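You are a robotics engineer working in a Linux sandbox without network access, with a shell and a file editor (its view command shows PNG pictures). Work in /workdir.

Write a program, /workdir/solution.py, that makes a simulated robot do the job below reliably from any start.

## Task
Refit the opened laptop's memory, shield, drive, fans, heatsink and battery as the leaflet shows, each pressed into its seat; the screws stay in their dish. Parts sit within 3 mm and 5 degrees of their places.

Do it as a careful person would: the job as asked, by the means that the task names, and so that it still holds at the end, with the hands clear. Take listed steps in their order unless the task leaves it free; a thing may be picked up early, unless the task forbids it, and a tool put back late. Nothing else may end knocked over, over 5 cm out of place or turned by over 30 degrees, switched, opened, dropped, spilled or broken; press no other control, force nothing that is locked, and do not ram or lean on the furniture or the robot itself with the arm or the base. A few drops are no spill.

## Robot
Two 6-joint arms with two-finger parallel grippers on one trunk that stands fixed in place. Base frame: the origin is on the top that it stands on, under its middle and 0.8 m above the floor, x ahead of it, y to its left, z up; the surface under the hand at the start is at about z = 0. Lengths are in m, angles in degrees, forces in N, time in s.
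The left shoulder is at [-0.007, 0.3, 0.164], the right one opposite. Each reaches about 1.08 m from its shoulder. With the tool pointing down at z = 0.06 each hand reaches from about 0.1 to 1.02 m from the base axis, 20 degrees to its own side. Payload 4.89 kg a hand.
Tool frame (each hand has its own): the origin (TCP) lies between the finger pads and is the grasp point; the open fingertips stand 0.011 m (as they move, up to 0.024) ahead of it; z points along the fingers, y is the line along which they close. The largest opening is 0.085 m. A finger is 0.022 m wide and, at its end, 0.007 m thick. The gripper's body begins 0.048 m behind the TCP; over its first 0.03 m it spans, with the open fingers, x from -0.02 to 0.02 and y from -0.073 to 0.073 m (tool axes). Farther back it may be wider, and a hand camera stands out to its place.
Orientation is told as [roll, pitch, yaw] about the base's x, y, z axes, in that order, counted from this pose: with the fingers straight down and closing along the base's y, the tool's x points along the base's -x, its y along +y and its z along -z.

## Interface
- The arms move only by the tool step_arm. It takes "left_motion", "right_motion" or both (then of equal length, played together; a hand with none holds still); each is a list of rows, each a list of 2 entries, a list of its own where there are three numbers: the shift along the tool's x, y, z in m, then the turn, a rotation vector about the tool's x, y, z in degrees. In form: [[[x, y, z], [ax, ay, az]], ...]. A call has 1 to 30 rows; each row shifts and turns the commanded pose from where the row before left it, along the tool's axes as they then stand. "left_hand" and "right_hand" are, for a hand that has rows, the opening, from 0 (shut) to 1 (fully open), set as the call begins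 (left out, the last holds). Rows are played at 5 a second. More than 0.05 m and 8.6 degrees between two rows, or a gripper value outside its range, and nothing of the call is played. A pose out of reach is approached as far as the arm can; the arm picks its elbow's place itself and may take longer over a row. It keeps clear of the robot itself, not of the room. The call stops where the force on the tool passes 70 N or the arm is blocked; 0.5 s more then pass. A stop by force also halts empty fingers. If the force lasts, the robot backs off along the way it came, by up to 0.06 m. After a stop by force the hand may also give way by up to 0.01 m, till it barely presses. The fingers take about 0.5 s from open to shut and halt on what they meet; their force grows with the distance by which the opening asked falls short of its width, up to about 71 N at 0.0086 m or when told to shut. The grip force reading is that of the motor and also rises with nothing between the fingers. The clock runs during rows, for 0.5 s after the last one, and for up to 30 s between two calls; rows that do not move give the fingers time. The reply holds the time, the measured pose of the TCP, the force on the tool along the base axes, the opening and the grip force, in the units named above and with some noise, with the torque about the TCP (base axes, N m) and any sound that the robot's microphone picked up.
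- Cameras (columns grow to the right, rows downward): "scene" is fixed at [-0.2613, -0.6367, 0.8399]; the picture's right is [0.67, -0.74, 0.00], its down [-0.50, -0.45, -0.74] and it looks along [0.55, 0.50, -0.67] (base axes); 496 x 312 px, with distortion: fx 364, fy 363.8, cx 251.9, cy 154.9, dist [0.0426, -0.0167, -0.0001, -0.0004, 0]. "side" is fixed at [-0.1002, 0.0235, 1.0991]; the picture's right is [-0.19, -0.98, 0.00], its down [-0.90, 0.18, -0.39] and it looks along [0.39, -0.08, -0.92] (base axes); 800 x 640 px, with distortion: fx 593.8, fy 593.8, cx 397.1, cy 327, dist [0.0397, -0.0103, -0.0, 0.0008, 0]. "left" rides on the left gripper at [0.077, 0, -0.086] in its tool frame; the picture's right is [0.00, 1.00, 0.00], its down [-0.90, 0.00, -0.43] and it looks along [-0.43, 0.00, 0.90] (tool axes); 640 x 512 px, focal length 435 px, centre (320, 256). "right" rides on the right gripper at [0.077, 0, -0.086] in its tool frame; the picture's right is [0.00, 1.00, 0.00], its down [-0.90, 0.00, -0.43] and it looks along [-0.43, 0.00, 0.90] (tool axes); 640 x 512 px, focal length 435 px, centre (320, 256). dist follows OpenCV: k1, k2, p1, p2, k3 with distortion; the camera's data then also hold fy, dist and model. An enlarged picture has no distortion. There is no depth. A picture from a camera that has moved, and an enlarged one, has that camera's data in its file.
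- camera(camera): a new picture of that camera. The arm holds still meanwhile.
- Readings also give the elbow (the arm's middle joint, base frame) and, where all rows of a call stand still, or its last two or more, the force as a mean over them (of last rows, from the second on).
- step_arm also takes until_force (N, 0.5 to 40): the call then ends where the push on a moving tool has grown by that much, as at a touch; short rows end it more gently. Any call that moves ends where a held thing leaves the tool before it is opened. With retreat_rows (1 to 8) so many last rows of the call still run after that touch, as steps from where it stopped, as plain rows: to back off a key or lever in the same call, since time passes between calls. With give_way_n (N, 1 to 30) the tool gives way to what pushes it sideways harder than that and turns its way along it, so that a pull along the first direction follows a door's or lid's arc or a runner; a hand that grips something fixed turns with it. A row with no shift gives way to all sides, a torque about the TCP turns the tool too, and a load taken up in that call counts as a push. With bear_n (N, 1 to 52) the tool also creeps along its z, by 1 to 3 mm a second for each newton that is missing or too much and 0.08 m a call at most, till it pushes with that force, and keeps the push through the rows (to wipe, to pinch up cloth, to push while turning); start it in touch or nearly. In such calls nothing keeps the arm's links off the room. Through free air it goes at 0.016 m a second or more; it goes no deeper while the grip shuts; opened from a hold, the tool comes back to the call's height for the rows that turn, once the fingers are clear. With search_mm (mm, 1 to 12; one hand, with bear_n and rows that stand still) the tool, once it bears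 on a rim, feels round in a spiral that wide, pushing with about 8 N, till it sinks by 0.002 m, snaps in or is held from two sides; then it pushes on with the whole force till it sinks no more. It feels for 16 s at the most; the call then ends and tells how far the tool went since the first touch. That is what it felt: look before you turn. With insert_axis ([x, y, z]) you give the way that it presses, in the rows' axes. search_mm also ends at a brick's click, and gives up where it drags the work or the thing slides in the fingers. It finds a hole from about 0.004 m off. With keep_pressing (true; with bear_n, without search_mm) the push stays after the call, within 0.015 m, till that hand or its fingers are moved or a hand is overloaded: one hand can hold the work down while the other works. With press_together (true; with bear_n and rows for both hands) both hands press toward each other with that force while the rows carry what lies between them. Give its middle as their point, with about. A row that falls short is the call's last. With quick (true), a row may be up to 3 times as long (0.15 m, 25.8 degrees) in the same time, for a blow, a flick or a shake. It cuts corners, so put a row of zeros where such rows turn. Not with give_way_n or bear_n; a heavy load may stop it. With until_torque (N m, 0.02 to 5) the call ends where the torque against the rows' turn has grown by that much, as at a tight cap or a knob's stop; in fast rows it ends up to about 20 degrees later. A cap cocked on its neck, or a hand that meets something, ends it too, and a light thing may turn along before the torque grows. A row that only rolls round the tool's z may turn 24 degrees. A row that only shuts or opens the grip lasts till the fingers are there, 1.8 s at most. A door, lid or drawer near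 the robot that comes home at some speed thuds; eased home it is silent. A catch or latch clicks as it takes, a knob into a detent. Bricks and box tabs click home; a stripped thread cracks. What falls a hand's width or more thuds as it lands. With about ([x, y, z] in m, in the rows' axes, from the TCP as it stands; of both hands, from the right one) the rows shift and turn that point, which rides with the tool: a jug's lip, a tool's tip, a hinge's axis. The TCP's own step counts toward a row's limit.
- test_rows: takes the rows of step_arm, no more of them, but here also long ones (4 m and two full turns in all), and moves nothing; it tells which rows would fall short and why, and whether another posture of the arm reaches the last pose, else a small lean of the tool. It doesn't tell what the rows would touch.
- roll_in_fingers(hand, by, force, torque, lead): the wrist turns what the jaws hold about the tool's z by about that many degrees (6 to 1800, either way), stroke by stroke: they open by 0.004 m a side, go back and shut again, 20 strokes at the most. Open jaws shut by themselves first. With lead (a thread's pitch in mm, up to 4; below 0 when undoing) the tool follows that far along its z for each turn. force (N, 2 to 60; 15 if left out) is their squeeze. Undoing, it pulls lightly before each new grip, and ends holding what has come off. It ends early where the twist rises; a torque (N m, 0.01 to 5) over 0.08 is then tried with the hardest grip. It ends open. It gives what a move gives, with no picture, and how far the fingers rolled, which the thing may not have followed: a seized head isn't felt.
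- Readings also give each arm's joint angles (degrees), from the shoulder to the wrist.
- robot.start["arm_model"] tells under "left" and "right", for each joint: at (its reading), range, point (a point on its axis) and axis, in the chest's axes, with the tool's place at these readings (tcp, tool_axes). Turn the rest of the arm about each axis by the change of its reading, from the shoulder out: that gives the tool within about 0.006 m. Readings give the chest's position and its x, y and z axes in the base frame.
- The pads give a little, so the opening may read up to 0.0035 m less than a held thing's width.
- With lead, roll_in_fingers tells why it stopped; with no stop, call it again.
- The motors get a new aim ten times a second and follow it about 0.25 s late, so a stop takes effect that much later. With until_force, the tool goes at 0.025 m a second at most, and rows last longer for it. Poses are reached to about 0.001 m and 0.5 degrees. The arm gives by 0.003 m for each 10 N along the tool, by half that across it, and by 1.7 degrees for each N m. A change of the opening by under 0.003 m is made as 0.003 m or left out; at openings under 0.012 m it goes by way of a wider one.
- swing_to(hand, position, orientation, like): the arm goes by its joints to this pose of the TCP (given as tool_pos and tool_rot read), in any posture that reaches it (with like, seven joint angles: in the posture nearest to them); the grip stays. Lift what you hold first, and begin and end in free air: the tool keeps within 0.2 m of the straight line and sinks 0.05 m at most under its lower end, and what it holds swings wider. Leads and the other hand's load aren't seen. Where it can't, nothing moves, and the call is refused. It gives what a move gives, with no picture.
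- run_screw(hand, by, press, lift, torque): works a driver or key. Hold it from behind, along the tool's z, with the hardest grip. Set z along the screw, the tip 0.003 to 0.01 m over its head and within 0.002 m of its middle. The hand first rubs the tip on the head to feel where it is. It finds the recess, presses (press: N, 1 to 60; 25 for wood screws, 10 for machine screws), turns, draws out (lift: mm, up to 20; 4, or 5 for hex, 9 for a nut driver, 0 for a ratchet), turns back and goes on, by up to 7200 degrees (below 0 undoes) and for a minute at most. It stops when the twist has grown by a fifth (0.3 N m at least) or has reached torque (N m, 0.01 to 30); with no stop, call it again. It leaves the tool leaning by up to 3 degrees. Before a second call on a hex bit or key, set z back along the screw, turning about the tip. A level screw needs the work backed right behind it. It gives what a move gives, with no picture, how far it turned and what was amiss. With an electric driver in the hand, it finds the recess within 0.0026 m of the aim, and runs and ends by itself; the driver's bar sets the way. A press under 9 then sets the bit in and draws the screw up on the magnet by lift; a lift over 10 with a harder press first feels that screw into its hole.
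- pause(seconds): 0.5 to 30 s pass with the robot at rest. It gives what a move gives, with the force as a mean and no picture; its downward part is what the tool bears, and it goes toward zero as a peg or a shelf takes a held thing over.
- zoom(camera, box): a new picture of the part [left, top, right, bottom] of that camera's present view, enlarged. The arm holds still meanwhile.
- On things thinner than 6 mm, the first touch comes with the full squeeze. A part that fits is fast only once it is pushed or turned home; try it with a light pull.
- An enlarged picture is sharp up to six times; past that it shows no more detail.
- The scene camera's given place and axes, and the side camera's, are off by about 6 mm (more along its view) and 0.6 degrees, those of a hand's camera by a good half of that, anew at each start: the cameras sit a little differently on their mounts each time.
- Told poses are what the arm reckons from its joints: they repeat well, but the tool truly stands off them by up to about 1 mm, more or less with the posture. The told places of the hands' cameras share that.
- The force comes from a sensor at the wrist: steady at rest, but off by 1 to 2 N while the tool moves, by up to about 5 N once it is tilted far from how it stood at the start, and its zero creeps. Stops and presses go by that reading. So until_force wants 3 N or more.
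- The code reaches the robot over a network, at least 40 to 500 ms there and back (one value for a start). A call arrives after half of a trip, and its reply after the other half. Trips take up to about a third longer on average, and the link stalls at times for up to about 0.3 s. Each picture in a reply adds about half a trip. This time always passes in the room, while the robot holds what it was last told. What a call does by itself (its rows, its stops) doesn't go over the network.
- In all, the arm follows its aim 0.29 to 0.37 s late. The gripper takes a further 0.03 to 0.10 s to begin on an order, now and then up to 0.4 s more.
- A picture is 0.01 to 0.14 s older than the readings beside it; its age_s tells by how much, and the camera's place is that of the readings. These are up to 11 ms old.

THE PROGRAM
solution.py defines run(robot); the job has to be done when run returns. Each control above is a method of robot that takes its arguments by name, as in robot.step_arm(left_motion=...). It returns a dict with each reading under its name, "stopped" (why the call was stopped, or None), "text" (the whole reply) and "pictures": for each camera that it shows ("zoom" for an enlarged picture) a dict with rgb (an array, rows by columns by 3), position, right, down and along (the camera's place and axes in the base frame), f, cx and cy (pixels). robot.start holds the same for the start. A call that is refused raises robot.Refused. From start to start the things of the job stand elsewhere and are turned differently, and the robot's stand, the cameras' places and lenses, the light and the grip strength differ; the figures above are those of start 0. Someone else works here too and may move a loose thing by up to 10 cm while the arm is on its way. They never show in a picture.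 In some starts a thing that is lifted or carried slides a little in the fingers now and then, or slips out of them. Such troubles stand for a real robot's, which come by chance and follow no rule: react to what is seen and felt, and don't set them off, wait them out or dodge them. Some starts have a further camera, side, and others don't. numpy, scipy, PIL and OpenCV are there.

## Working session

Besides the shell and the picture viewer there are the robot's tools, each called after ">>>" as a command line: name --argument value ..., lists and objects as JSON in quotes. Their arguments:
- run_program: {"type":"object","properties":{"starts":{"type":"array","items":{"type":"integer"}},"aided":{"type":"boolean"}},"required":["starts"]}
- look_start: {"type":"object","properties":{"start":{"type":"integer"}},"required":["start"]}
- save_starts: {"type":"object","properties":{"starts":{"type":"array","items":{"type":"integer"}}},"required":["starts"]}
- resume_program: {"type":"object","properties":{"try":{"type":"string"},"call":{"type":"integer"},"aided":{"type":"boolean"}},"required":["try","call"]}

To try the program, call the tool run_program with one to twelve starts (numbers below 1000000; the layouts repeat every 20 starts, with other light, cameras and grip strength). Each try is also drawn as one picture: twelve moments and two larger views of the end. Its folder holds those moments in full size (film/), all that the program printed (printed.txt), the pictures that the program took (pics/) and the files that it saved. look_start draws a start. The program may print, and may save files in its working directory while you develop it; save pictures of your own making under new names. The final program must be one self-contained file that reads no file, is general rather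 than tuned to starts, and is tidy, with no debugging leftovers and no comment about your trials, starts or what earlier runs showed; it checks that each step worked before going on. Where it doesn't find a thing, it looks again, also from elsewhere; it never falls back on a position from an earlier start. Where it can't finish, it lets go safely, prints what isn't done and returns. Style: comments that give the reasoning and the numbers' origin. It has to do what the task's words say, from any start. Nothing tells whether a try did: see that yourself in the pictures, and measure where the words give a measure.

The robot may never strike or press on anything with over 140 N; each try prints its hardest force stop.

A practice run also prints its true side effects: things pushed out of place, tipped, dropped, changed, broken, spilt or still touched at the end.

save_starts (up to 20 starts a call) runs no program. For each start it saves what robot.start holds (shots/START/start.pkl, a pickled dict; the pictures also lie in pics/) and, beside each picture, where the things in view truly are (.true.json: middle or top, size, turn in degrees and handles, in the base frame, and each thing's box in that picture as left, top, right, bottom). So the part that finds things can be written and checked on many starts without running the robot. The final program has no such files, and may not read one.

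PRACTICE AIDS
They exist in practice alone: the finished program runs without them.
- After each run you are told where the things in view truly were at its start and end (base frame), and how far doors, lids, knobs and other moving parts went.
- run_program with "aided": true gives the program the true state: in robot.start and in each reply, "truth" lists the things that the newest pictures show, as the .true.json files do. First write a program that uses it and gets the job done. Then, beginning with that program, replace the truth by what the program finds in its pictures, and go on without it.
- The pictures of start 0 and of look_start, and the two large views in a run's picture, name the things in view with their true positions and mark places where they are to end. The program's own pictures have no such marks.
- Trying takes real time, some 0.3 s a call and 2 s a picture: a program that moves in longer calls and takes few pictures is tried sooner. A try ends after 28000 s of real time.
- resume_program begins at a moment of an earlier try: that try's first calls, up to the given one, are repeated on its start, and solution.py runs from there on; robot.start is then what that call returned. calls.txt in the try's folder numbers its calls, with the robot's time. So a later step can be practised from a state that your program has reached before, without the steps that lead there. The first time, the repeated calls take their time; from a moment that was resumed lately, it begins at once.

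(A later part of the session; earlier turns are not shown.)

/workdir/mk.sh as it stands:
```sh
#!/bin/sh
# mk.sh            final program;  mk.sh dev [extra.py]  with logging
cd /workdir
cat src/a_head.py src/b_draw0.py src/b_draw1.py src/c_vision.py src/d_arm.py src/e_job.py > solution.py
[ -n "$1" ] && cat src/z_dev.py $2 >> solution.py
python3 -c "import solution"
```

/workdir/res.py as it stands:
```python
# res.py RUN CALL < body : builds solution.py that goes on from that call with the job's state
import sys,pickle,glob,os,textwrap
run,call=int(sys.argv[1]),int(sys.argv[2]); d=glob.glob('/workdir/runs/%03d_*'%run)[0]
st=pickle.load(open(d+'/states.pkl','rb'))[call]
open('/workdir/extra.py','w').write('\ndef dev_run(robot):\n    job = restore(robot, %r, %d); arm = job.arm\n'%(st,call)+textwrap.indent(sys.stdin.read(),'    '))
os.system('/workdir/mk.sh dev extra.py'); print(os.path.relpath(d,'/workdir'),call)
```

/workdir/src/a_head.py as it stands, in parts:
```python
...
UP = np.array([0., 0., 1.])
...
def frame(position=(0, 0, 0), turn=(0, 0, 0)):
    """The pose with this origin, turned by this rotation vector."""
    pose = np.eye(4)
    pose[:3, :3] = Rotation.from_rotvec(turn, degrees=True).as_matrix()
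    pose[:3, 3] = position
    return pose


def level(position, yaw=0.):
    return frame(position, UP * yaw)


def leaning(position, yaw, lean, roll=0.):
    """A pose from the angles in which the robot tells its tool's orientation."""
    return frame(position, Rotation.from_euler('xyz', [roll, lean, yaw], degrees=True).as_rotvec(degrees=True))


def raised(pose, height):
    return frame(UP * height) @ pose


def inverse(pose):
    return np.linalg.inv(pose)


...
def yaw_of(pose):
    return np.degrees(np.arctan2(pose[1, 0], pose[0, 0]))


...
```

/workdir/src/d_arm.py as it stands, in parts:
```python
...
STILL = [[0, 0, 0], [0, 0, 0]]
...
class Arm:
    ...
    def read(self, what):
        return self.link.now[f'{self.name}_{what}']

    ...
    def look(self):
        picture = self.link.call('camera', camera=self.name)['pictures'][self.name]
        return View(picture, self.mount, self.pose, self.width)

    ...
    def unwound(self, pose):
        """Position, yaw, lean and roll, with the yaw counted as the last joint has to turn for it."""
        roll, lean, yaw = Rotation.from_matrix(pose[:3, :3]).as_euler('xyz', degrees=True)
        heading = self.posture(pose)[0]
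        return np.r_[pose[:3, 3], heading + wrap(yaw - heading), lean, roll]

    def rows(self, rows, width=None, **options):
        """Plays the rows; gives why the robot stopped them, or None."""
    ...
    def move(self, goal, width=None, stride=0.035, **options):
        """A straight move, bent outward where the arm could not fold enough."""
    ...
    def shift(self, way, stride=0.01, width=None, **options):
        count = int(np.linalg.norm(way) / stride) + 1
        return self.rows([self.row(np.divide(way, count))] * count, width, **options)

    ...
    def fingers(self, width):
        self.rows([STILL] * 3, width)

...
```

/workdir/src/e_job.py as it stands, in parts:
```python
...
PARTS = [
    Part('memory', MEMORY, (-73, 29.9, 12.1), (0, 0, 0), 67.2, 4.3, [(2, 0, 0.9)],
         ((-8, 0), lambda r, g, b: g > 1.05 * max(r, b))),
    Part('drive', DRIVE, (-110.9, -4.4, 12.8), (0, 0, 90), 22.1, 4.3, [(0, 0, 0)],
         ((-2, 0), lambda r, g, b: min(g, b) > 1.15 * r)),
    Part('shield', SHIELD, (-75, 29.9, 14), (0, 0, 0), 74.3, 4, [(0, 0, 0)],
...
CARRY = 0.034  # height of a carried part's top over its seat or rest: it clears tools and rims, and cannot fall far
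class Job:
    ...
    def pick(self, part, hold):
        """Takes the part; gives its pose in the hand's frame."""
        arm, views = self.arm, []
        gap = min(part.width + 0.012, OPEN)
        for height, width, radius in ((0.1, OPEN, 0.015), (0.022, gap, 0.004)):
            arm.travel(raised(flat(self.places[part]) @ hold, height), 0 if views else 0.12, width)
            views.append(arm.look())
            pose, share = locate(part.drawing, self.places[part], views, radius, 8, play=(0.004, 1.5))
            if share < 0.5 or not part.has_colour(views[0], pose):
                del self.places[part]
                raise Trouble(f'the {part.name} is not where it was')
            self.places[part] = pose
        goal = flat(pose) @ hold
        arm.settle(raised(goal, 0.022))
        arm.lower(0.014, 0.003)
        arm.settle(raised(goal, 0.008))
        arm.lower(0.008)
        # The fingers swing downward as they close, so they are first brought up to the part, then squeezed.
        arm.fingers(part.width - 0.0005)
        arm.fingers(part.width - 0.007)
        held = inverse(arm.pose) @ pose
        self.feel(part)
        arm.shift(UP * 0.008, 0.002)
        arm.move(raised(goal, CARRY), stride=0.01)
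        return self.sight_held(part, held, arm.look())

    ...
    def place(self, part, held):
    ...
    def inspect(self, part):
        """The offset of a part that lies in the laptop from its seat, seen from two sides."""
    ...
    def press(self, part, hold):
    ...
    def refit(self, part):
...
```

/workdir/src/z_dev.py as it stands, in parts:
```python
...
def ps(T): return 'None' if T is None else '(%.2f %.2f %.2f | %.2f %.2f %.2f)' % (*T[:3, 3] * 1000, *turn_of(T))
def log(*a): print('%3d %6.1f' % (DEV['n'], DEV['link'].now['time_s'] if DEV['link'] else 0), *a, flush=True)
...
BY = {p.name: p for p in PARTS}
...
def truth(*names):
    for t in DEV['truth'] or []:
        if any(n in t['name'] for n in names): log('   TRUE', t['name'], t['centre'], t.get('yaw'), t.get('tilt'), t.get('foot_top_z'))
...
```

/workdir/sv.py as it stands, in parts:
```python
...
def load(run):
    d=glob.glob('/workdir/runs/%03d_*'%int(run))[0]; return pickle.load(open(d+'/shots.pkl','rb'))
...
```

>>> resume_program --try "runs/024_start4" --call 84 --aided true

```text
start 4: the program ran to its end; ended at 282 s after 8 calls; force stops 0; side effects: none; picture: runs/026_start4/film.png
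truly, at the start (base frame, m): memory module middle [0.235, 0.12, 0.016], turned -90.0 degrees; memory shield middle [0.17, 0.12, 0.013], turned -90.0 degrees; teal ssd middle [0.203, 0.025, 0.016], turned 0.0 degrees; brown cooling fan middle [0.191, 0.317, 0.018], turned -90.0 degrees; black cooling fan middle [0.195, 0.227, 0.018], turned -90.0 degrees; heatsink middle [0.342, 0.181, 0.016], turned -90.0 degrees; laptop battery middle [0.474, -0.43, 0.005], turned -90.0 degrees; keyboard ribbon cable middle [0.338, -0.314, 0.009], turned to -0.0 degrees (shut 0.0, open 50.0); sensor ribbon cable middle [0.327, -0.35, 0.01], turned to -0.0 degrees (shut 0.0, open 50.0); backlight ribbon cable middle [0.326, -0.339, 0.01], turned to -0.0 degrees (shut 0.0, open 50.0); usb board ribbon cable middle [0.331, -0.38, 0.009], turned to -0.0 degrees (shut 0.0, open 50.0); red antenna lead middle [0.362, -0.503, 0.045], turned to 150.0 degrees (shut 0.0, open 150.0); touchpad ribbon cable middle [0.338, -0.276, 0.009], turned to -0.0 degrees (shut 0.0, open 50.0); keyboard connector latch middle [0.314, -0.314, 0.012], turned to -0.0 degrees (shut 0.0, open 90.0); laptop lid middle [0.299, -0.3, 0.003], turned to -0.0 degrees (shut 0.0, open 135.0); opened laptop middle [0.298, -0.3, 0.012], turned -90.0 degrees
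truly, at the end (base frame, m): memory module middle [0.226, -0.27, 0.012], turned -90.0 degrees; memory shield middle [0.17, 0.12, 0.013], turned -90.0 degrees; teal ssd middle [0.199, -0.138, 0.016], turned -32.0 degrees; brown cooling fan middle [0.191, 0.317, 0.018], turned -90.0 degrees; black cooling fan middle [0.195, 0.227, 0.018], turned -90.0 degrees; heatsink middle [0.342, 0.181, 0.016], turned -90.0 degrees; laptop battery middle [0.474, -0.43, 0.005], turned -90.0 degrees; laptop power button middle [0.202, -0.12, 0.012], slid to -0.0 (shut 0.0, open 0.001); white antenna lead middle [0.27, -0.104, 0.005], turned to 0.0 degrees (shut 0.0, open 150.0); audio board ribbon cable middle [0.324, -0.217, 0.01], turned to -0.0 degrees (shut 0.0, open 50.0); blue precision screwdriver middle [0.152, -0.287, 0.011], turned 1.0 degrees; opened laptop middle [0.298, -0.301, 0.012], turned -90.0 degrees; red screwdriver middle [0.33, -0.062, 0.007], turned 98.0 degrees; laptop lid middle [0.299, -0.3, 0.003], turned to -0.0 degrees (shut 0.0, open 135.0); touchpad ribbon cable middle [0.337, -0.277, 0.009], turned to -0.0 degrees (shut 0.0, open 50.0); keyboard connector latch middle [0.314, -0.314, 0.012], turned to -0.0 degrees (shut 0.0, open 90.0)
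truly, parts that move: keyboard ribbon cable turns from 0 (shut) to 50 (open) degrees: -0 at the start, -0 to -0 on the way, -0 at the end; sensor ribbon cable turns from 0 (shut) to 50 (open) degrees: -0 at the start, -0 to -0 on the way, -0 at the end; backlight ribbon cable turns from 0 (shut) to 50 (open) degrees: -0 at the start, -0 to -0 on the way, -0 at the end; usb board ribbon cable turns from 0 (shut) to 50 (open) degrees: -0 at the start, -0 to -0 on the way, -0 at the end; red antenna lead turns from 0 (shut) to 150 (open) degrees: 150 at the start, 150 to 150 on the way, 150 at the end; touchpad ribbon cable turns from 0 (shut) to 50 (open) degrees: -0 at the start, -0 to -0 on the way, -0 at the end; keyboard connector latch turns from 0 (shut) to 90 (open) degrees: -0 at the start, -0 to -0 on the way, -0 at the end; laptop lid turns from 0 (shut) to 135 (open) degrees: -0 at the start, -0 to -0 on the way, -0 at the end
 85  275.7 0.0221 45.8
 86  275.7   locate DRIVE [86] (200.35 -15.30 50.11 | 0.58 0.01 78.56) 0.89 moved (-0.36 0.16 -0.07 | 0.42 -0.03 0.03)
 86  275.7 held (-0.28 0.55 -20.49 | 0.36 0.31 89.86)
 86  275.7    TRUE teal ssd [0.201, -0.016, 0.049] -11.0 0 [0.048, 0.05]
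 87  277.6 0.0221 45.4
 88  277.6   locate DRIVE [88] (198.31 -55.98 50.24 | 0.11 0.39 67.31) 0.97 moved (0.10 0.30 0.14 | -0.03 -0.02 -0.04)
 88  277.6 held (-0.58 0.66 -20.35 | 0.35 0.27 89.82)
 88  277.6    TRUE teal ssd [0.199, -0.057, 0.049] -23.0 0 [0.048, 0.05]
 89  279.5 0.0221 45.9
 90  279.5   locate DRIVE [90] (196.51 -97.40 49.43 | 0.43 0.28 56.16) 0.97 moved (-0.04 0.16 -0.02 | 0.10 -0.01 0.04)
 90  279.5 held (-0.74 0.62 -20.37 | 0.43 0.34 89.86)
 90  279.5    TRUE teal ssd [0.197, -0.098, 0.048] -34.0 0 [0.047, 0.049]
 91  281.6     left {} tip [ 195.23 -139.55   44.33] [0.3, 0.2, -44.8] F [-0.3, -0.2, -0.2] w 0.0155 0.0 ['stopped in row 4 (leftthe held thing left the tool; th']
 91  281.6 0.0155 0.0
Traceback (most recent call last):
  File "solution.py", line 872, in run
    globals().get('dev_run', _run)(robot)
    ~~~~~~~~~~~~~~~~~~~~~~~~~~~~~~^^^^^^^
  File "solution.py", line 889, in dev_run
    held=job.sight_held(part,held,arm.look()); log('held',ps(held)); truth('ssd')
  File "solution.py", line 728, in sight_held
    self.feel(part)
    ~~~~~~~~~^^^^^^
  File "solution.py", line 725, in feel
    raise Trouble(f'the {part.name} is not between the fingers')
<run_path>.Trouble: the drive is not between the fingers

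 92  281.6 END real 16 s cpu 1 []
```

```bash
cd /workdir; python3 - <<'EOF'
import pickle
s=pickle.load(open('/workdir/runs/024_start4/states.pkl','rb')); s[79]=s[84]; pickle.dump(s,open('/workdir/runs/024_start4/states.pkl','wb'))
EOF
python3 res.py 24 79 <<'EOF'
part=BY['drive']
arm.fingers(part.width-0.0015)
held=inverse(arm.pose)@level((0.2029,0.0255,0.0174),89.9)
arm.shift(UP*0.034,0.005)
goal=raised(job.laptop@part.seat@inverse(held),CARRY)
a,b=arm.unwound(arm.pose),arm.unwound(goal)
for k in range(1,17):
    x=a+(b-a)*k/16
    try: arm.move(leaning(x[:3],*x[3:]),stride=0.01)
    except Trouble as t: print(t)
    print(arm.link.now['text'] if arm.width<0.0215 else '')
    log(arm.width,arm.read('grasp_force'),ps(arm.pose))
    arm.look(); truth('ssd')
    if arm.width<0.0215: break
EOF
```

```text
runs/024_start4 79
```

>>> resume_program --try "runs/024_start4" --call 79 --aided true

```text
start 4: the program ran to its end; ended at 300 s after 34 calls; force stops 0; side effects: ssd is still touched; picture: runs/027_start4/film.png
truly, at the start (base frame, m): memory module middle [0.235, 0.12, 0.016], turned -90.0 degrees; memory shield middle [0.17, 0.12, 0.013], turned -90.0 degrees; teal ssd middle [0.203, 0.025, 0.016], turned 0.0 degrees; brown cooling fan middle [0.191, 0.317, 0.018], turned -90.0 degrees; black cooling fan middle [0.195, 0.227, 0.018], turned -90.0 degrees; heatsink middle [0.342, 0.181, 0.016], turned -90.0 degrees; laptop battery middle [0.474, -0.43, 0.005], turned -90.0 degrees; keyboard ribbon cable middle [0.338, -0.314, 0.009], turned to -0.0 degrees (shut 0.0, open 50.0); sensor ribbon cable middle [0.327, -0.35, 0.01], turned to -0.0 degrees (shut 0.0, open 50.0); backlight ribbon cable middle [0.326, -0.339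, 0.01], turned to -0.0 degrees (shut 0.0, open 50.0); usb board ribbon cable middle [0.331, -0.38, 0.009], turned to -0.0 degrees (shut 0.0, open 50.0); red antenna lead middle [0.362, -0.503, 0.045], turned to 150.0 degrees (shut 0.0, open 150.0); touchpad ribbon cable middle [0.338, -0.276, 0.009], turned to -0.0 degrees (shut 0.0, open 50.0); keyboard connector latch middle [0.314, -0.314, 0.012], turned to -0.0 degrees (shut 0.0, open 90.0); laptop lid middle [0.299, -0.3, 0.003], turned to -0.0 degrees (shut 0.0, open 135.0); opened laptop middle [0.298, -0.3, 0.012], turned -90.0 degrees
truly, at the end (base frame, m): memory module middle [0.226, -0.27, 0.012], turned -90.0 degrees; memory shield middle [0.17, 0.12, 0.013], turned -90.0 degrees; teal ssd middle [0.189, -0.303, 0.045], turned -90.0 degrees; brown cooling fan middle [0.191, 0.317, 0.018], turned -90.0 degrees; black cooling fan middle [0.195, 0.227, 0.018], turned -90.0 degrees; heatsink middle [0.342, 0.181, 0.016], turned -90.0 degrees; laptop battery middle [0.474, -0.43, 0.005], turned -90.0 degrees; blue precision screwdriver middle [0.152, -0.287, 0.011], turned 1.0 degrees; opened laptop middle [0.298, -0.301, 0.012], turned -90.0 degrees; laptop lid middle [0.299, -0.3, 0.003], turned to -0.0 degrees (shut 0.0, open 135.0); keyboard connector latch middle [0.314, -0.314, 0.012], turned to -0.0 degrees (shut 0.0, open 90.0); backlight connector latch middle [0.315, -0.34, 0.012], turned to -0.0 degrees (shut 0.0, open 90.0); sensor connector latch middle [0.315, -0.351, 0.012], turned to -0.0 degrees (shut 0.0, open 90.0); backlight ribbon cable middle [0.326, -0.34, 0.01], turned to -0.0 degrees (shut 0.0, open 50.0); sensor ribbon cable middle [0.327, -0.35, 0.01], turned to -0.0 degrees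 (shut 0.0, open 50.0); usb board connector latch middle [0.314, -0.38, 0.012], turned to -0.0 degrees (shut 0.0, open 90.0)
truly, parts that move: keyboard ribbon cable turns from 0 (shut) to 50 (open) degrees: -0 at the start, -0 to -0 on the way, -0 at the end; sensor ribbon cable turns from 0 (shut) to 50 (open) degrees: -0 at the start, -0 to -0 on the way, -0 at the end; backlight ribbon cable turns from 0 (shut) to 50 (open) degrees: -0 at the start, -0 to -0 on the way, -0 at the end; usb board ribbon cable turns from 0 (shut) to 50 (open) degrees: -0 at the start, -0 to -0 on the way, -0 at the end; red antenna lead turns from 0 (shut) to 150 (open) degrees: 150 at the start, 150 to 150 on the way, 150 at the end; touchpad ribbon cable turns from 0 (shut) to 50 (open) degrees: -0 at the start, -0 to -0 on the way, -0 at the end; keyboard connector latch turns from 0 (shut) to 90 (open) degrees: -0 at the start, -0 to -0 on the way, -0 at the end; laptop lid turns from 0 (shut) to 135 (open) degrees: -0 at the start, -0 to -0 on the way, -0 at the end
 80  269.1     left {'left_hand': 0.242} tip [203.    26.1   13.63] [0.0, 0.0, 0.0] F [0.1, -0.6, 0.1] w 0.0221 6.7 

 82  272.8 0.0221 6.1 (202.30 5.80 71.20 | 0.09 -0.10 -5.80)
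 83  272.8    TRUE teal ssd [0.202, 0.006, 0.05] -6.0 0 [0.048, 0.051]

 84  274.6 0.0221 6.6 (200.80 -15.50 70.90 | 0.24 0.38 -11.20)
 85  274.6    TRUE teal ssd [0.201, -0.015, 0.049] -11.0 1 [0.048, 0.051]

 86  276.4 0.0221 7.0 (199.70 -35.40 70.90 | -0.13 -0.18 -16.80)
 87  276.4    TRUE teal ssd [0.2, -0.035, 0.049] -17.0 0 [0.048, 0.051]

 88  278.2 0.0221 6.7 (199.70 -56.10 70.80 | -0.04 -0.20 -22.70)
 89  278.2    TRUE teal ssd [0.2, -0.056, 0.049] -23.0 0 [0.048, 0.051]

 90  280.0 0.0221 7.3 (198.90 -76.60 70.10 | 0.00 0.00 -27.90)
 91  280.0    TRUE teal ssd [0.199, -0.077, 0.049] -28.0 0 [0.048, 0.05]

 92  281.8 0.0221 6.9 (197.30 -97.20 69.90 | 0.10 -0.03 -33.60)
 93  281.8    TRUE teal ssd [0.197, -0.097, 0.048] -34.0 0 [0.047, 0.049]

 94  283.6 0.0221 7.1 (196.10 -118.00 69.90 | 0.04 0.42 -39.40)
 95  283.6    TRUE teal ssd [0.196, -0.118, 0.048] -39.0 0 [0.047, 0.05]

 96  285.4 0.0221 6.9 (196.20 -138.50 69.00 | -0.27 -0.11 -44.90)
 97  285.4    TRUE teal ssd [0.196, -0.139, 0.047] -45.0 0 [0.046, 0.049]

 98  287.1 0.0221 6.8 (194.90 -159.00 68.80 | 0.14 0.05 -50.70)
 99  287.1    TRUE teal ssd [0.195, -0.159, 0.047] -51.0 0 [0.046, 0.048]

100  288.9 0.0221 6.1 (193.90 -179.30 68.80 | 0.23 -0.01 -55.90)
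101  288.9    TRUE teal ssd [0.194, -0.179, 0.047] -56.0 0 [0.046, 0.048]

102  290.7 0.0221 6.9 (192.40 -200.70 68.60 | -0.05 -0.09 -61.70)
103  290.7    TRUE teal ssd [0.193, -0.201, 0.047] -62.0 0 [0.046, 0.048]

104  292.5 0.0221 7.2 (192.50 -220.60 68.10 | 0.00 0.00 -67.50)
105  292.5    TRUE teal ssd [0.193, -0.221, 0.047] -67.0 0 [0.045, 0.048]

106  294.3 0.0221 7.1 (190.80 -242.00 68.70 | 0.00 0.00 -72.90)
107  294.3    TRUE teal ssd [0.191, -0.242, 0.047] -73.0 0 [0.046, 0.048]

108  296.1 0.0221 6.9 (190.00 -261.70 68.10 | 0.00 0.00 -78.80)
109  296.1    TRUE teal ssd [0.19, -0.262, 0.047] -79.0 0 [0.045, 0.048]

110  297.9 0.0221 7.3 (189.90 -283.30 67.50 | 0.07 0.08 -84.10)
111  297.9    TRUE teal ssd [0.19, -0.283, 0.046] -84.0 0 [0.045, 0.047]

112  299.9 0.0221 6.7 (188.80 -302.90 66.90 | -0.08 -0.08 -89.90)
113  299.9    TRUE teal ssd [0.189, -0.303, 0.045] -90.0 0 [0.044, 0.047]
113  299.9 END real 68 s cpu 1 []
```

```bash
cd /workdir; python3 res.py 24 79 <<'EOF'
part=BY['drive']
arm.look(); arm.rows([STILL]*7)
arm.fingers(part.width-0.0015)
arm.shift(UP*0.034,0.005)
home=arm.pose
for sq in (0.0015,0.0046,0.008):
  arm.fingers(part.width-sq)
  for k in range(8):
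    try: arm.move(frame((0.02,-0.08,0))@home if k%2==0 else frame((0.02,0.2,0))@home@level((0,0,0),60),stride=0.02)
    except Trouble as t: print(t)
    log(arm.width,arm.read('grasp_force'),ps(arm.pose))
    if arm.width<0.0215: break
  arm.look(); truth('ssd')
  if arm.width<0.0215: break
EOF
```

```text
runs/024_start4 79
```

>>> resume_program --try "runs/024_start4" --call 79 --aided true

```text
start 4: the program ran to its end; ended at 350 s after 28 calls; force stops 0; side effects: none; picture: runs/028_start4/film.png
truly, at the start (base frame, m): memory module middle [0.235, 0.12, 0.016], turned -90.0 degrees; memory shield middle [0.17, 0.12, 0.013], turned -90.0 degrees; teal ssd middle [0.203, 0.025, 0.016], turned 0.0 degrees; brown cooling fan middle [0.191, 0.317, 0.018], turned -90.0 degrees; black cooling fan middle [0.195, 0.227, 0.018], turned -90.0 degrees; heatsink middle [0.342, 0.181, 0.016], turned -90.0 degrees; laptop battery middle [0.474, -0.43, 0.005], turned -90.0 degrees; keyboard ribbon cable middle [0.338, -0.314, 0.009], turned to -0.0 degrees (shut 0.0, open 50.0); sensor ribbon cable middle [0.327, -0.35, 0.01], turned to -0.0 degrees (shut 0.0, open 50.0); backlight ribbon cable middle [0.326, -0.339, 0.01], turned to -0.0 degrees (shut 0.0, open 50.0); usb board ribbon cable middle [0.331, -0.38, 0.009], turned to -0.0 degrees (shut 0.0, open 50.0); red antenna lead middle [0.362, -0.503, 0.045], turned to 150.0 degrees (shut 0.0, open 150.0); touchpad ribbon cable middle [0.338, -0.276, 0.009], turned to -0.0 degrees (shut 0.0, open 50.0); keyboard connector latch middle [0.314, -0.314, 0.012], turned to -0.0 degrees (shut 0.0, open 90.0); laptop lid middle [0.299, -0.3, 0.003], turned to -0.0 degrees (shut 0.0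, open 135.0); opened laptop middle [0.298, -0.3, 0.012], turned -90.0 degrees
truly, at the end (base frame, m): memory module middle [0.226, -0.27, 0.012], turned -90.0 degrees; memory shield middle [0.17, 0.12, 0.013], turned -90.0 degrees; teal ssd middle [0.223, 0.225, 0.022], turned 58.0 degrees; brown cooling fan middle [0.191, 0.317, 0.018], turned -90.0 degrees; black cooling fan middle [0.195, 0.227, 0.018], turned -90.0 degrees; heatsink middle [0.342, 0.181, 0.016], turned -90.0 degrees; laptop battery middle [0.474, -0.43, 0.005], turned -90.0 degrees; right fan wheel middle [0.203, 0.22, 0.018], turned to 0.0 degrees (shut 0.0, open 360.0); laptop parts rest middle [0.265, 0.175, 0.008], turned -90.0 degrees; left fan wheel middle [0.203, 0.32, 0.018], turned to 0.0 degrees (shut 0.0, open 360.0); red screwdriver middle [0.33, -0.062, 0.007], turned 98.0 degrees; bit magnetiser middle [0.435, -0.021, 0.01], turned -90.0 degrees; white antenna lead middle [0.27, -0.104, 0.005], turned to 0.0 degrees (shut 0.0, open 150.0); laptop leaflet middle [0.58, -0.044, 0.133], turned -90.0 degrees
truly, parts that move: keyboard ribbon cable turns from 0 (shut) to 50 (open) degrees: -0 at the start, -0 to -0 on the way, -0 at the end; sensor ribbon cable turns from 0 (shut) to 50 (open) degrees: -0 at the start, -0 to -0 on the way, -0 at the end; backlight ribbon cable turns from 0 (shut) to 50 (open) degrees: -0 at the start, -0 to -0 on the way, -0 at the end; usb board ribbon cable turns from 0 (shut) to 50 (open) degrees: -0 at the start, -0 to -0 on the way, -0 at the end; red antenna lead turns from 0 (shut) to 150 (open) degrees: 150 at the start, 150 to 150 on the way, 150 at the end; touchpad ribbon cable turns from 0 (shut) to 50 (open) degrees: -0 at the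 start, -0 to -0 on the way, -0 at the end; keyboard connector latch turns from 0 (shut) to 90 (open) degrees: -0 at the start, -0 to -0 on the way, -0 at the end; laptop lid turns from 0 (shut) to 135 (open) degrees: -0 at the start, -0 to -0 on the way, -0 at the end
 82  271.5     left {'left_hand': 0.242} tip [203.    26.1   13.73] [0.0, 0.0, 0.0] F [0.5, -1.0, -0.2] w 0.0221 6.5 
 84  275.0     left {'left_hand': 0.242} tip [202.7   26.2   47.53] [0.0, 0.0, 0.0] F [-0.2, -0.1, -0.7] w 0.0221 6.9 
 85  276.9 0.0221 6.4 (223.00 -53.30 71.30 | 0.00 0.00 0.00)
 86  281.1 0.0221 7.1 (223.80 225.30 72.30 | 0.47 0.03 59.80)
 87  285.0 0.0221 6.6 (222.70 -54.00 72.70 | -0.20 -0.30 -0.10)
 88  289.2 0.0221 6.5 (221.80 226.30 72.00 | 0.10 -0.18 60.00)
 89  293.3 0.0221 6.9 (223.70 -53.30 72.10 | 0.10 0.20 0.10)
 90  297.3 0.0221 7.1 (222.60 225.70 70.40 | -0.25 0.22 60.00)
 91  301.4 0.0221 6.8 (222.50 -53.60 72.30 | 0.20 -0.30 -0.10)
 92  305.6 0.0221 6.9 (222.20 226.40 70.20 | -0.05 0.09 60.10)
 93  305.6    TRUE teal ssd [0.222, 0.226, 0.049] 60.0 0 [0.047, 0.05]
 94  307.4     left {'left_hand': 0.206} tip [222.28 226.26  46.13] [0.0, 0.1, 60.1] F [-0.2, 0.1, 0.4] w 0.0221 31.8 
 95  311.5 0.0221 31.9 (222.80 -53.90 72.50 | -0.20 0.10 -0.10)
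 96  315.7 0.0221 31.9 (222.70 226.00 72.40 | 0.43 -0.11 60.00)
 97  319.9 0.0221 32.3 (223.20 -53.60 72.60 | -0.40 -0.20 -0.10)
 98  324.0 0.0221 32.6 (222.00 226.70 73.40 | 0.16 -0.27 60.30)
 99  328.1 0.0221 32.4 (222.00 -53.50 71.70 | 0.10 0.20 -0.00)
100  332.3 0.0221 32.2 (223.20 225.20 70.90 | -0.01 0.23 60.00)
101  336.5 0.0221 32.0 (222.70 -52.80 72.50 | -0.20 -0.10 0.20)
102  340.4 0.0221 32.4 (224.60 226.10 72.20 | 0.25 -0.22 59.70)
103  340.4    TRUE teal ssd [0.225, 0.226, 0.05] 60.0 0 [0.049, 0.051]
104  342.0     left {'left_hand': 0.166} tip [224.63 226.03  48.13] [0.1, -0.3, 59.7] F [-0.8, -1.0, 0.3] w 0.0221 49.8 
105  345.9 0.0221 49.7 (223.20 -53.40 72.30 | -0.10 0.00 0.00)
106  350.1     left {} tip [221.85 226.12  47.81] [-0.2, 0.1, 60.2] F [-0.2, -0.5, -0.7] w 0.0137 0.1 ['stopped in row 17 (lef the held thing left the tool; t']
106  350.1 0.0137 0.1 (221.80 226.20 72.10 | -0.23 -0.01 60.20)
107  350.1    TRUE teal ssd [0.223, 0.225, 0.022] 58.0 0 [0.021, 0.023]
107  350.1 END real 152 s cpu 1 []
```

```bash
cd /workdir; python3 - <<'EOF'
s=open('src/e_job.py').read()
s=s.replace("""        # The fingers swing downward as they close, so they are first brought up to the part, then squeezed.
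        arm.fingers(part.width - 0.0005)
        arm.fingers(part.width - 0.007)
""","""        arm.fingers(part.width - (0.006 if part.name in ('heatsink', 'battery') else 0.0028))
""")
open('src/e_job.py','w').write(s)
EOF
python3 res.py 24 71 <<'EOF'
for part in PARTS[1:]:
    job.refit(part); truth(part.name.split()[0].replace('drive','ssd'))
EOF
```

```text
runs/024_start4 71
```

>>> resume_program --try "runs/024_start4" --call 71 --aided true

```text
start 4: the program ran to its end; ended at 277 s after 14 calls; force stops 0; side effects: none; picture: runs/029_start4/film.png
truly, at the start (base frame, m): memory module middle [0.235, 0.12, 0.016], turned -90.0 degrees; memory shield middle [0.17, 0.12, 0.013], turned -90.0 degrees; teal ssd middle [0.203, 0.025, 0.016], turned 0.0 degrees; brown cooling fan middle [0.191, 0.317, 0.018], turned -90.0 degrees; black cooling fan middle [0.195, 0.227, 0.018], turned -90.0 degrees; heatsink middle [0.342, 0.181, 0.016], turned -90.0 degrees; laptop battery middle [0.474, -0.43, 0.005], turned -90.0 degrees; keyboard ribbon cable middle [0.338, -0.314, 0.009], turned to -0.0 degrees (shut 0.0, open 50.0); sensor ribbon cable middle [0.327, -0.35, 0.01], turned to -0.0 degrees (shut 0.0, open 50.0); backlight ribbon cable middle [0.326, -0.339, 0.01], turned to -0.0 degrees (shut 0.0, open 50.0); usb board ribbon cable middle [0.331, -0.38, 0.009], turned to -0.0 degrees (shut 0.0, open 50.0); red antenna lead middle [0.362, -0.503, 0.045], turned to 150.0 degrees (shut 0.0, open 150.0); touchpad ribbon cable middle [0.338, -0.276, 0.009], turned to -0.0 degrees (shut 0.0, open 50.0); keyboard connector latch middle [0.314, -0.314, 0.012], turned to -0.0 degrees (shut 0.0, open 90.0); laptop lid middle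 [0.299, -0.3, 0.003], turned to -0.0 degrees (shut 0.0, open 135.0); opened laptop middle [0.298, -0.3, 0.012], turned -90.0 degrees
truly, at the end (base frame, m): memory module middle [0.226, -0.27, 0.012], turned -90.0 degrees; memory shield middle [0.17, 0.12, 0.013], turned -90.0 degrees; teal ssd middle [0.193, -0.151, 0.016], turned -49.0 degrees; brown cooling fan middle [0.191, 0.317, 0.018], turned -90.0 degrees; black cooling fan middle [0.195, 0.227, 0.018], turned -90.0 degrees; heatsink middle [0.342, 0.181, 0.016], turned -90.0 degrees; laptop battery middle [0.474, -0.43, 0.005], turned -90.0 degrees; white antenna lead middle [0.27, -0.104, 0.005], turned to 0.0 degrees (shut 0.0, open 150.0); audio board ribbon cable middle [0.324, -0.217, 0.01], turned to -0.0 degrees (shut 0.0, open 50.0); blue precision screwdriver middle [0.152, -0.287, 0.011], turned 1.0 degrees; opened laptop middle [0.298, -0.301, 0.012], turned -90.0 degrees; laptop lid middle [0.299, -0.3, 0.003], turned to -0.0 degrees (shut 0.0, open 135.0); touchpad ribbon cable middle [0.337, -0.277, 0.009], turned to -0.0 degrees (shut 0.0, open 50.0); keyboard connector latch middle [0.314, -0.314, 0.012], turned to -0.0 degrees (shut 0.0, open 90.0); keyboard ribbon cable middle [0.337, -0.314, 0.009], turned to -0.0 degrees (shut 0.0, open 50.0); red screwdriver middle [0.33, -0.062, 0.007], turned 98.0 degrees
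truly, parts that move: keyboard ribbon cable turns from 0 (shut) to 50 (open) degrees: -0 at the start, -0 to -0 on the way, -0 at the end; sensor ribbon cable turns from 0 (shut) to 50 (open) degrees: -0 at the start, -0 to -0 on the way, -0 at the end; backlight ribbon cable turns from 0 (shut) to 50 (open) degrees: -0 at the start, -0 to -0 on the way, -0 at the end; usb board ribbon cable turns from 0 (shut) to 50 (open) degrees: -0 at the start, -0 to -0 on the way, -0 at the end; red antenna lead turns from 0 (shut) to 150 (open) degrees: 150 at the start, 150 to 150 on the way, 150 at the end; touchpad ribbon cable turns from 0 (shut) to 50 (open) degrees: -0 at the start, -0 to -0 on the way, -0 at the end; keyboard connector latch turns from 0 (shut) to 90 (open) degrees: -0 at the start, -0 to -0 on the way, -0 at the end; laptop lid turns from 0 (shut) to 135 (open) degrees: -0 at the start, -0 to -0 on the way, -0 at the end
 71  255.5 ==== plan drive left [-90.   0.]
 74  259.4   locate DRIVE [74] (202.62 25.66 17.17 | 0.40 0.33 89.99) 0.92 moved (0.16 0.28 -0.23 | 0.47 -0.04 -0.01)
 76  261.2   locate DRIVE [74, 76] (202.45 25.71 17.81 | 0.82 0.64 89.91) 0.91 moved (0.05 0.17 0.63 | 0.46 -0.07 -0.08)
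 78  264.6     left {'until_force': 3.5} tip [202.6   25.08  22.61] [0.2, 0.0, 0.1] F [-0.1, 0.0, 0.0] w 0.034 0.1 
 80  268.3     left {'until_force': 3.5} tip [202.5   26.08  15.11] [0.2, 0.0, 0.1] F [0.1, -0.2, 0.3] w 0.034 0.1 
 81  269.8     left {'left_hand': 0.227} tip [202.5   26.08  14.33] [0.2, 0.0, 0.1] F [0.0, 0.1, 0.2] w 0.0221 19.5 
 84  273.1   locate DRIVE [84] (201.55 25.85 51.21 | 0.65 0.52 89.79) 0.89 moved (0.54 -0.09 0.11 | -0.19 0.02 -0.11)
 85  277.1     left {} tip [ 192.61 -174.09   45.76] [-0.1, -0.2, -54.8] F [0.2, 0.6, -0.1] w 0.0204 0.1 ['stopped in row 15 (lef the held thing left the tool; t']
Traceback (most recent call last):
  File "solution.py", line 870, in run
    globals().get('dev_run', _run)(robot)
    ~~~~~~~~~~~~~~~~~~~~~~~~~~~~~~^^^^^^^
  File "solution.py", line 880, in dev_run
    job.refit(part); truth(part.name.split()[0].replace('drive','ssd'))
    ~~~~~~~~~^^^^^^
  File "solution.py", line 793, in refit
    self.place(part, self.pick(part, hold))
    ~~~~~~~~~~^^^^^^^^^^^^^^^^^^^^^^^^^^^^^
  File "solution.py", line 746, in place
    arm.travel(over_seat(CARRY), max(arm.pose[2, 3], over_seat(CARRY)[2, 3]), stride=0.02)
    ~~~~~~~~~~^^^^^^^^^^^^^^^^^^^^^^^^^^^^^^^^^^^^^^^^^^^^^^^^^^^^^^^^^^^^^^^^^^^^^^^^^^^^
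  File "solution.py", line 490, in travel
    self.move(goal, width, stride)
    ~~~~~~~~~^^^^^^^^^^^^^^^^^^^^^
  File "solution.py", line 483, in move
    self.follow(poses, width, **options)
    ~~~~~~~~~~~^^^^^^^^^^^^^^^^^^^^^^^^^
  File "solution.py", line 472, in follow
    raise Trouble(f'the {self.name} hand did not arrive ({stopped or "out of reach"})')
<run_path>.Trouble: the left hand did not arrive (stopped in row 15 (left hand): the held thing left the tool; the commanded pose is now the measured one)

 85  277.1 END real 28 s cpu 1 []
```

```bash
cd /workdir; python3 res.py 27 113 <<'EOF'
part=BY['drive']
held=inverse(arm.pose)@level((0.189,-0.3025,0.046),0)
hold=part.hold(180,0) if abs(yaw_of(inverse(held))-90)>20 else part.hold(0,0)
job.place(part,held); job.inspect(part); job.press(part,hold); job.seated[part]=part.seat@job.inspect(part)
for part in PARTS[2:]:
    job.refit(part); truth(part.name.split()[0].replace('drive','ssd'))
EOF
```

```text
runs/027_start4 113
```

>>> resume_program --try "runs/027_start4" --call 113 --aided true

```text
start 4: the program ran to its end; ended at 461 s after 89 calls; force stops 0; side effects: none; picture: runs/030_start4/film.png
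truly, at the start (base frame, m): memory module middle [0.235, 0.12, 0.016], turned -90.0 degrees; memory shield middle [0.17, 0.12, 0.013], turned -90.0 degrees; teal ssd middle [0.203, 0.025, 0.016], turned 0.0 degrees; brown cooling fan middle [0.191, 0.317, 0.018], turned -90.0 degrees; black cooling fan middle [0.195, 0.227, 0.018], turned -90.0 degrees; heatsink middle [0.342, 0.181, 0.016], turned -90.0 degrees; laptop battery middle [0.474, -0.43, 0.005], turned -90.0 degrees; keyboard ribbon cable middle [0.338, -0.314, 0.009], turned to -0.0 degrees (shut 0.0, open 50.0); sensor ribbon cable middle [0.327, -0.35, 0.01], turned to -0.0 degrees (shut 0.0, open 50.0); backlight ribbon cable middle [0.326, -0.339, 0.01], turned to -0.0 degrees (shut 0.0, open 50.0); usb board ribbon cable middle [0.331, -0.38, 0.009], turned to -0.0 degrees (shut 0.0, open 50.0); red antenna lead middle [0.362, -0.503, 0.045], turned to 150.0 degrees (shut 0.0, open 150.0); touchpad ribbon cable middle [0.338, -0.276, 0.009], turned to -0.0 degrees (shut 0.0, open 50.0); keyboard connector latch middle [0.314, -0.314, 0.012], turned to -0.0 degrees (shut 0.0, open 90.0); laptop lid middle [0.299, -0.3, 0.003], turned to -0.0 degrees (shut 0.0, open 135.0); opened laptop middle [0.298, -0.3, 0.012], turned -90.0 degrees
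truly, at the end (base frame, m): memory module middle [0.226, -0.27, 0.012], turned -90.0 degrees; memory shield middle [0.224, -0.27, 0.012], turned -88.0 degrees; teal ssd middle [0.186, -0.304, 0.016], turned -90.0 degrees; brown cooling fan middle [0.21, 0.197, 0.024], turned -90.0 degrees; black cooling fan middle [0.195, 0.227, 0.018], turned -90.0 degrees; heatsink middle [0.342, 0.181, 0.016], turned -90.0 degrees; laptop battery middle [0.474, -0.43, 0.005], turned -90.0 degrees; left fan wheel middle [0.222, 0.2, 0.024], turned to 0.1 degrees (shut 0.0, open 360.0); right fan wheel middle [0.203, 0.22, 0.018], turned to 0.0 degrees (shut 0.0, open 360.0); laptop parts rest middle [0.265, 0.175, 0.008], turned -90.0 degrees; red screwdriver middle [0.33, -0.062, 0.007], turned 98.0 degrees; white antenna lead middle [0.27, -0.104, 0.005], turned to 0.0 degrees (shut 0.0, open 150.0); bit magnetiser middle [0.435, -0.021, 0.01], turned -90.0 degrees; audio board connector latch middle [0.313, -0.219, 0.012], turned to -0.0 degrees (shut 0.0, open 90.0); audio board ribbon cable middle [0.324, -0.217, 0.01], turned to -0.0 degrees (shut 0.0, open 50.0); laptop leaflet middle [0.58, -0.044, 0.133], turned -90.0 degrees
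truly, parts that move: keyboard ribbon cable turns from 0 (shut) to 50 (open) degrees: -0 at the start, -0 to -0 on the way, 0 at the end; sensor ribbon cable turns from 0 (shut) to 50 (open) degrees: -0 at the start, -0 to -0 on the way, -0 at the end; backlight ribbon cable turns from 0 (shut) to 50 (open) degrees: -0 at the start, -0 to -0 on the way, -0 at the end; usb board ribbon cable turns from 0 (shut) to 50 (open) degrees: -0 at the start, -0 to -0 on the way, -0 at the end; red antenna lead turns from 0 (shut) to 150 (open) degrees: 150 at the start, 150 to 150 on the way, 150 at the end; touchpad ribbon cable turns from 0 (shut) to 50 (open) degrees: -0 at the start, -0 to -0 on the way, -0 at the end; keyboard connector latch turns from 0 (shut) to 90 (open) degrees: -0 at the start, -0 to -0 on the way, -0 at the end; laptop lid turns from 0 (shut) to 135 (open) degrees: -0 at the start, -0 to -0 on the way, -0 at the end
1) 0.88 moved (-0.30 -4.89 2.63 | -0.37 0.08 0.01)
190  440.6   locate LAPTOP [190] (304.66 -301.20 2.53 | -0.08 -0.35 0.10) 0.89 moved (5.70 -2.43 2.51 | -0.11 -0.31 -0.00)
190  440.6 calibrated right (4.04 0.19 2.67 | -0.04 0.33 0.09) laptop (299.69 -298.28 0.01 | 0.00 0.00 0.10)
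192  445.6   locate BROWN_FAN [192] (203.99 320.38 20.25 | 0.02 0.16 -0.16) 0.85 moved (2.07 -1.65 0.25 | 0.02 0.16 -0.76)
194  447.5   locate BROWN_FAN [192, 194] (203.92 320.47 20.36 | -0.23 0.29 -0.07) 0.88 moved (-0.08 0.09 0.11 | -0.24 0.13 0.09)
196  451.0     right {'until_force': 3.5} tip [197.4  318.    28.39] [0.0, 0.0, 1.3] F [0.4, -0.9, 0.7] w 0.0813 0.1 
197  453.5     right {'until_force': 3.5} tip [197.3  318.1   20.59] [0.0, 0.0, 1.3] F [0.9, -0.5, 0.2] w 0.0813 0.1 
198  455.3     right {'right_hand': 0.782} tip [197.3  318.    16.25] [0.0, 0.0, 1.3] F [0.8, -0.5, 0.6] w 0.0693 18.8 
201  458.6   locate BROWN_FAN [201] (203.99 321.61 54.01 | 0.43 0.20 -0.37) 0.74 moved (0.18 1.44 -0.24 | 0.66 -0.08 -0.30)
202  461.3     right {} tip [222.47 156.79  48.64] [0.3, 0.1, 1.3] F [1.1, -0.7, -0.4] w 0.0655 0.0 ['stopped in row 9 (righ the held thing left the tool; t']
Traceback (most recent call last):
  File "solution.py", line 870, in run
    globals().get('dev_run', _run)(robot)
    ~~~~~~~~~~~~~~~~~~~~~~~~~~~~~~^^^^^^^
  File "solution.py", line 884, in dev_run
    job.refit(part); truth(part.name.split()[0].replace('drive','ssd'))
    ~~~~~~~~~^^^^^^
  File "solution.py", line 793, in refit
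    self.place(part, self.pick(part, hold))
    ~~~~~~~~~~^^^^^^^^^^^^^^^^^^^^^^^^^^^^^
  File "solution.py", line 746, in place
    arm.travel(over_seat(CARRY), max(arm.pose[2, 3], over_seat(CARRY)[2, 3]), stride=0.02)
    ~~~~~~~~~~^^^^^^^^^^^^^^^^^^^^^^^^^^^^^^^^^^^^^^^^^^^^^^^^^^^^^^^^^^^^^^^^^^^^^^^^^^^^
  File "solution.py", line 489, in travel
    self.move(raised(pose, height - pose[2, 3]), None if pose is not goal else width, stride)
    ~~~~~~~~~^^^^^^^^^^^^^^^^^^^^^^^^^^^^^^^^^^^^^^^^^^^^^^^^^^^^^^^^^^^^^^^^^^^^^^^^^^^^^^^^
  File "solution.py", line 483, in move
    self.follow(poses, width, **options)
    ~~~~~~~~~~~^^^^^^^^^^^^^^^^^^^^^^^^^
  File "solution.py", line 472, in follow
    raise Trouble(f'the {self.name} hand did not arrive ({stopped or "out of reach"})')
<run_path>.Trouble: the right hand did not arrive (stopped in row 9 (right hand): the held thing left the tool; the commanded pose is now the measured one)

202  461.3 END real 206 s cpu 10 ['snap']
```

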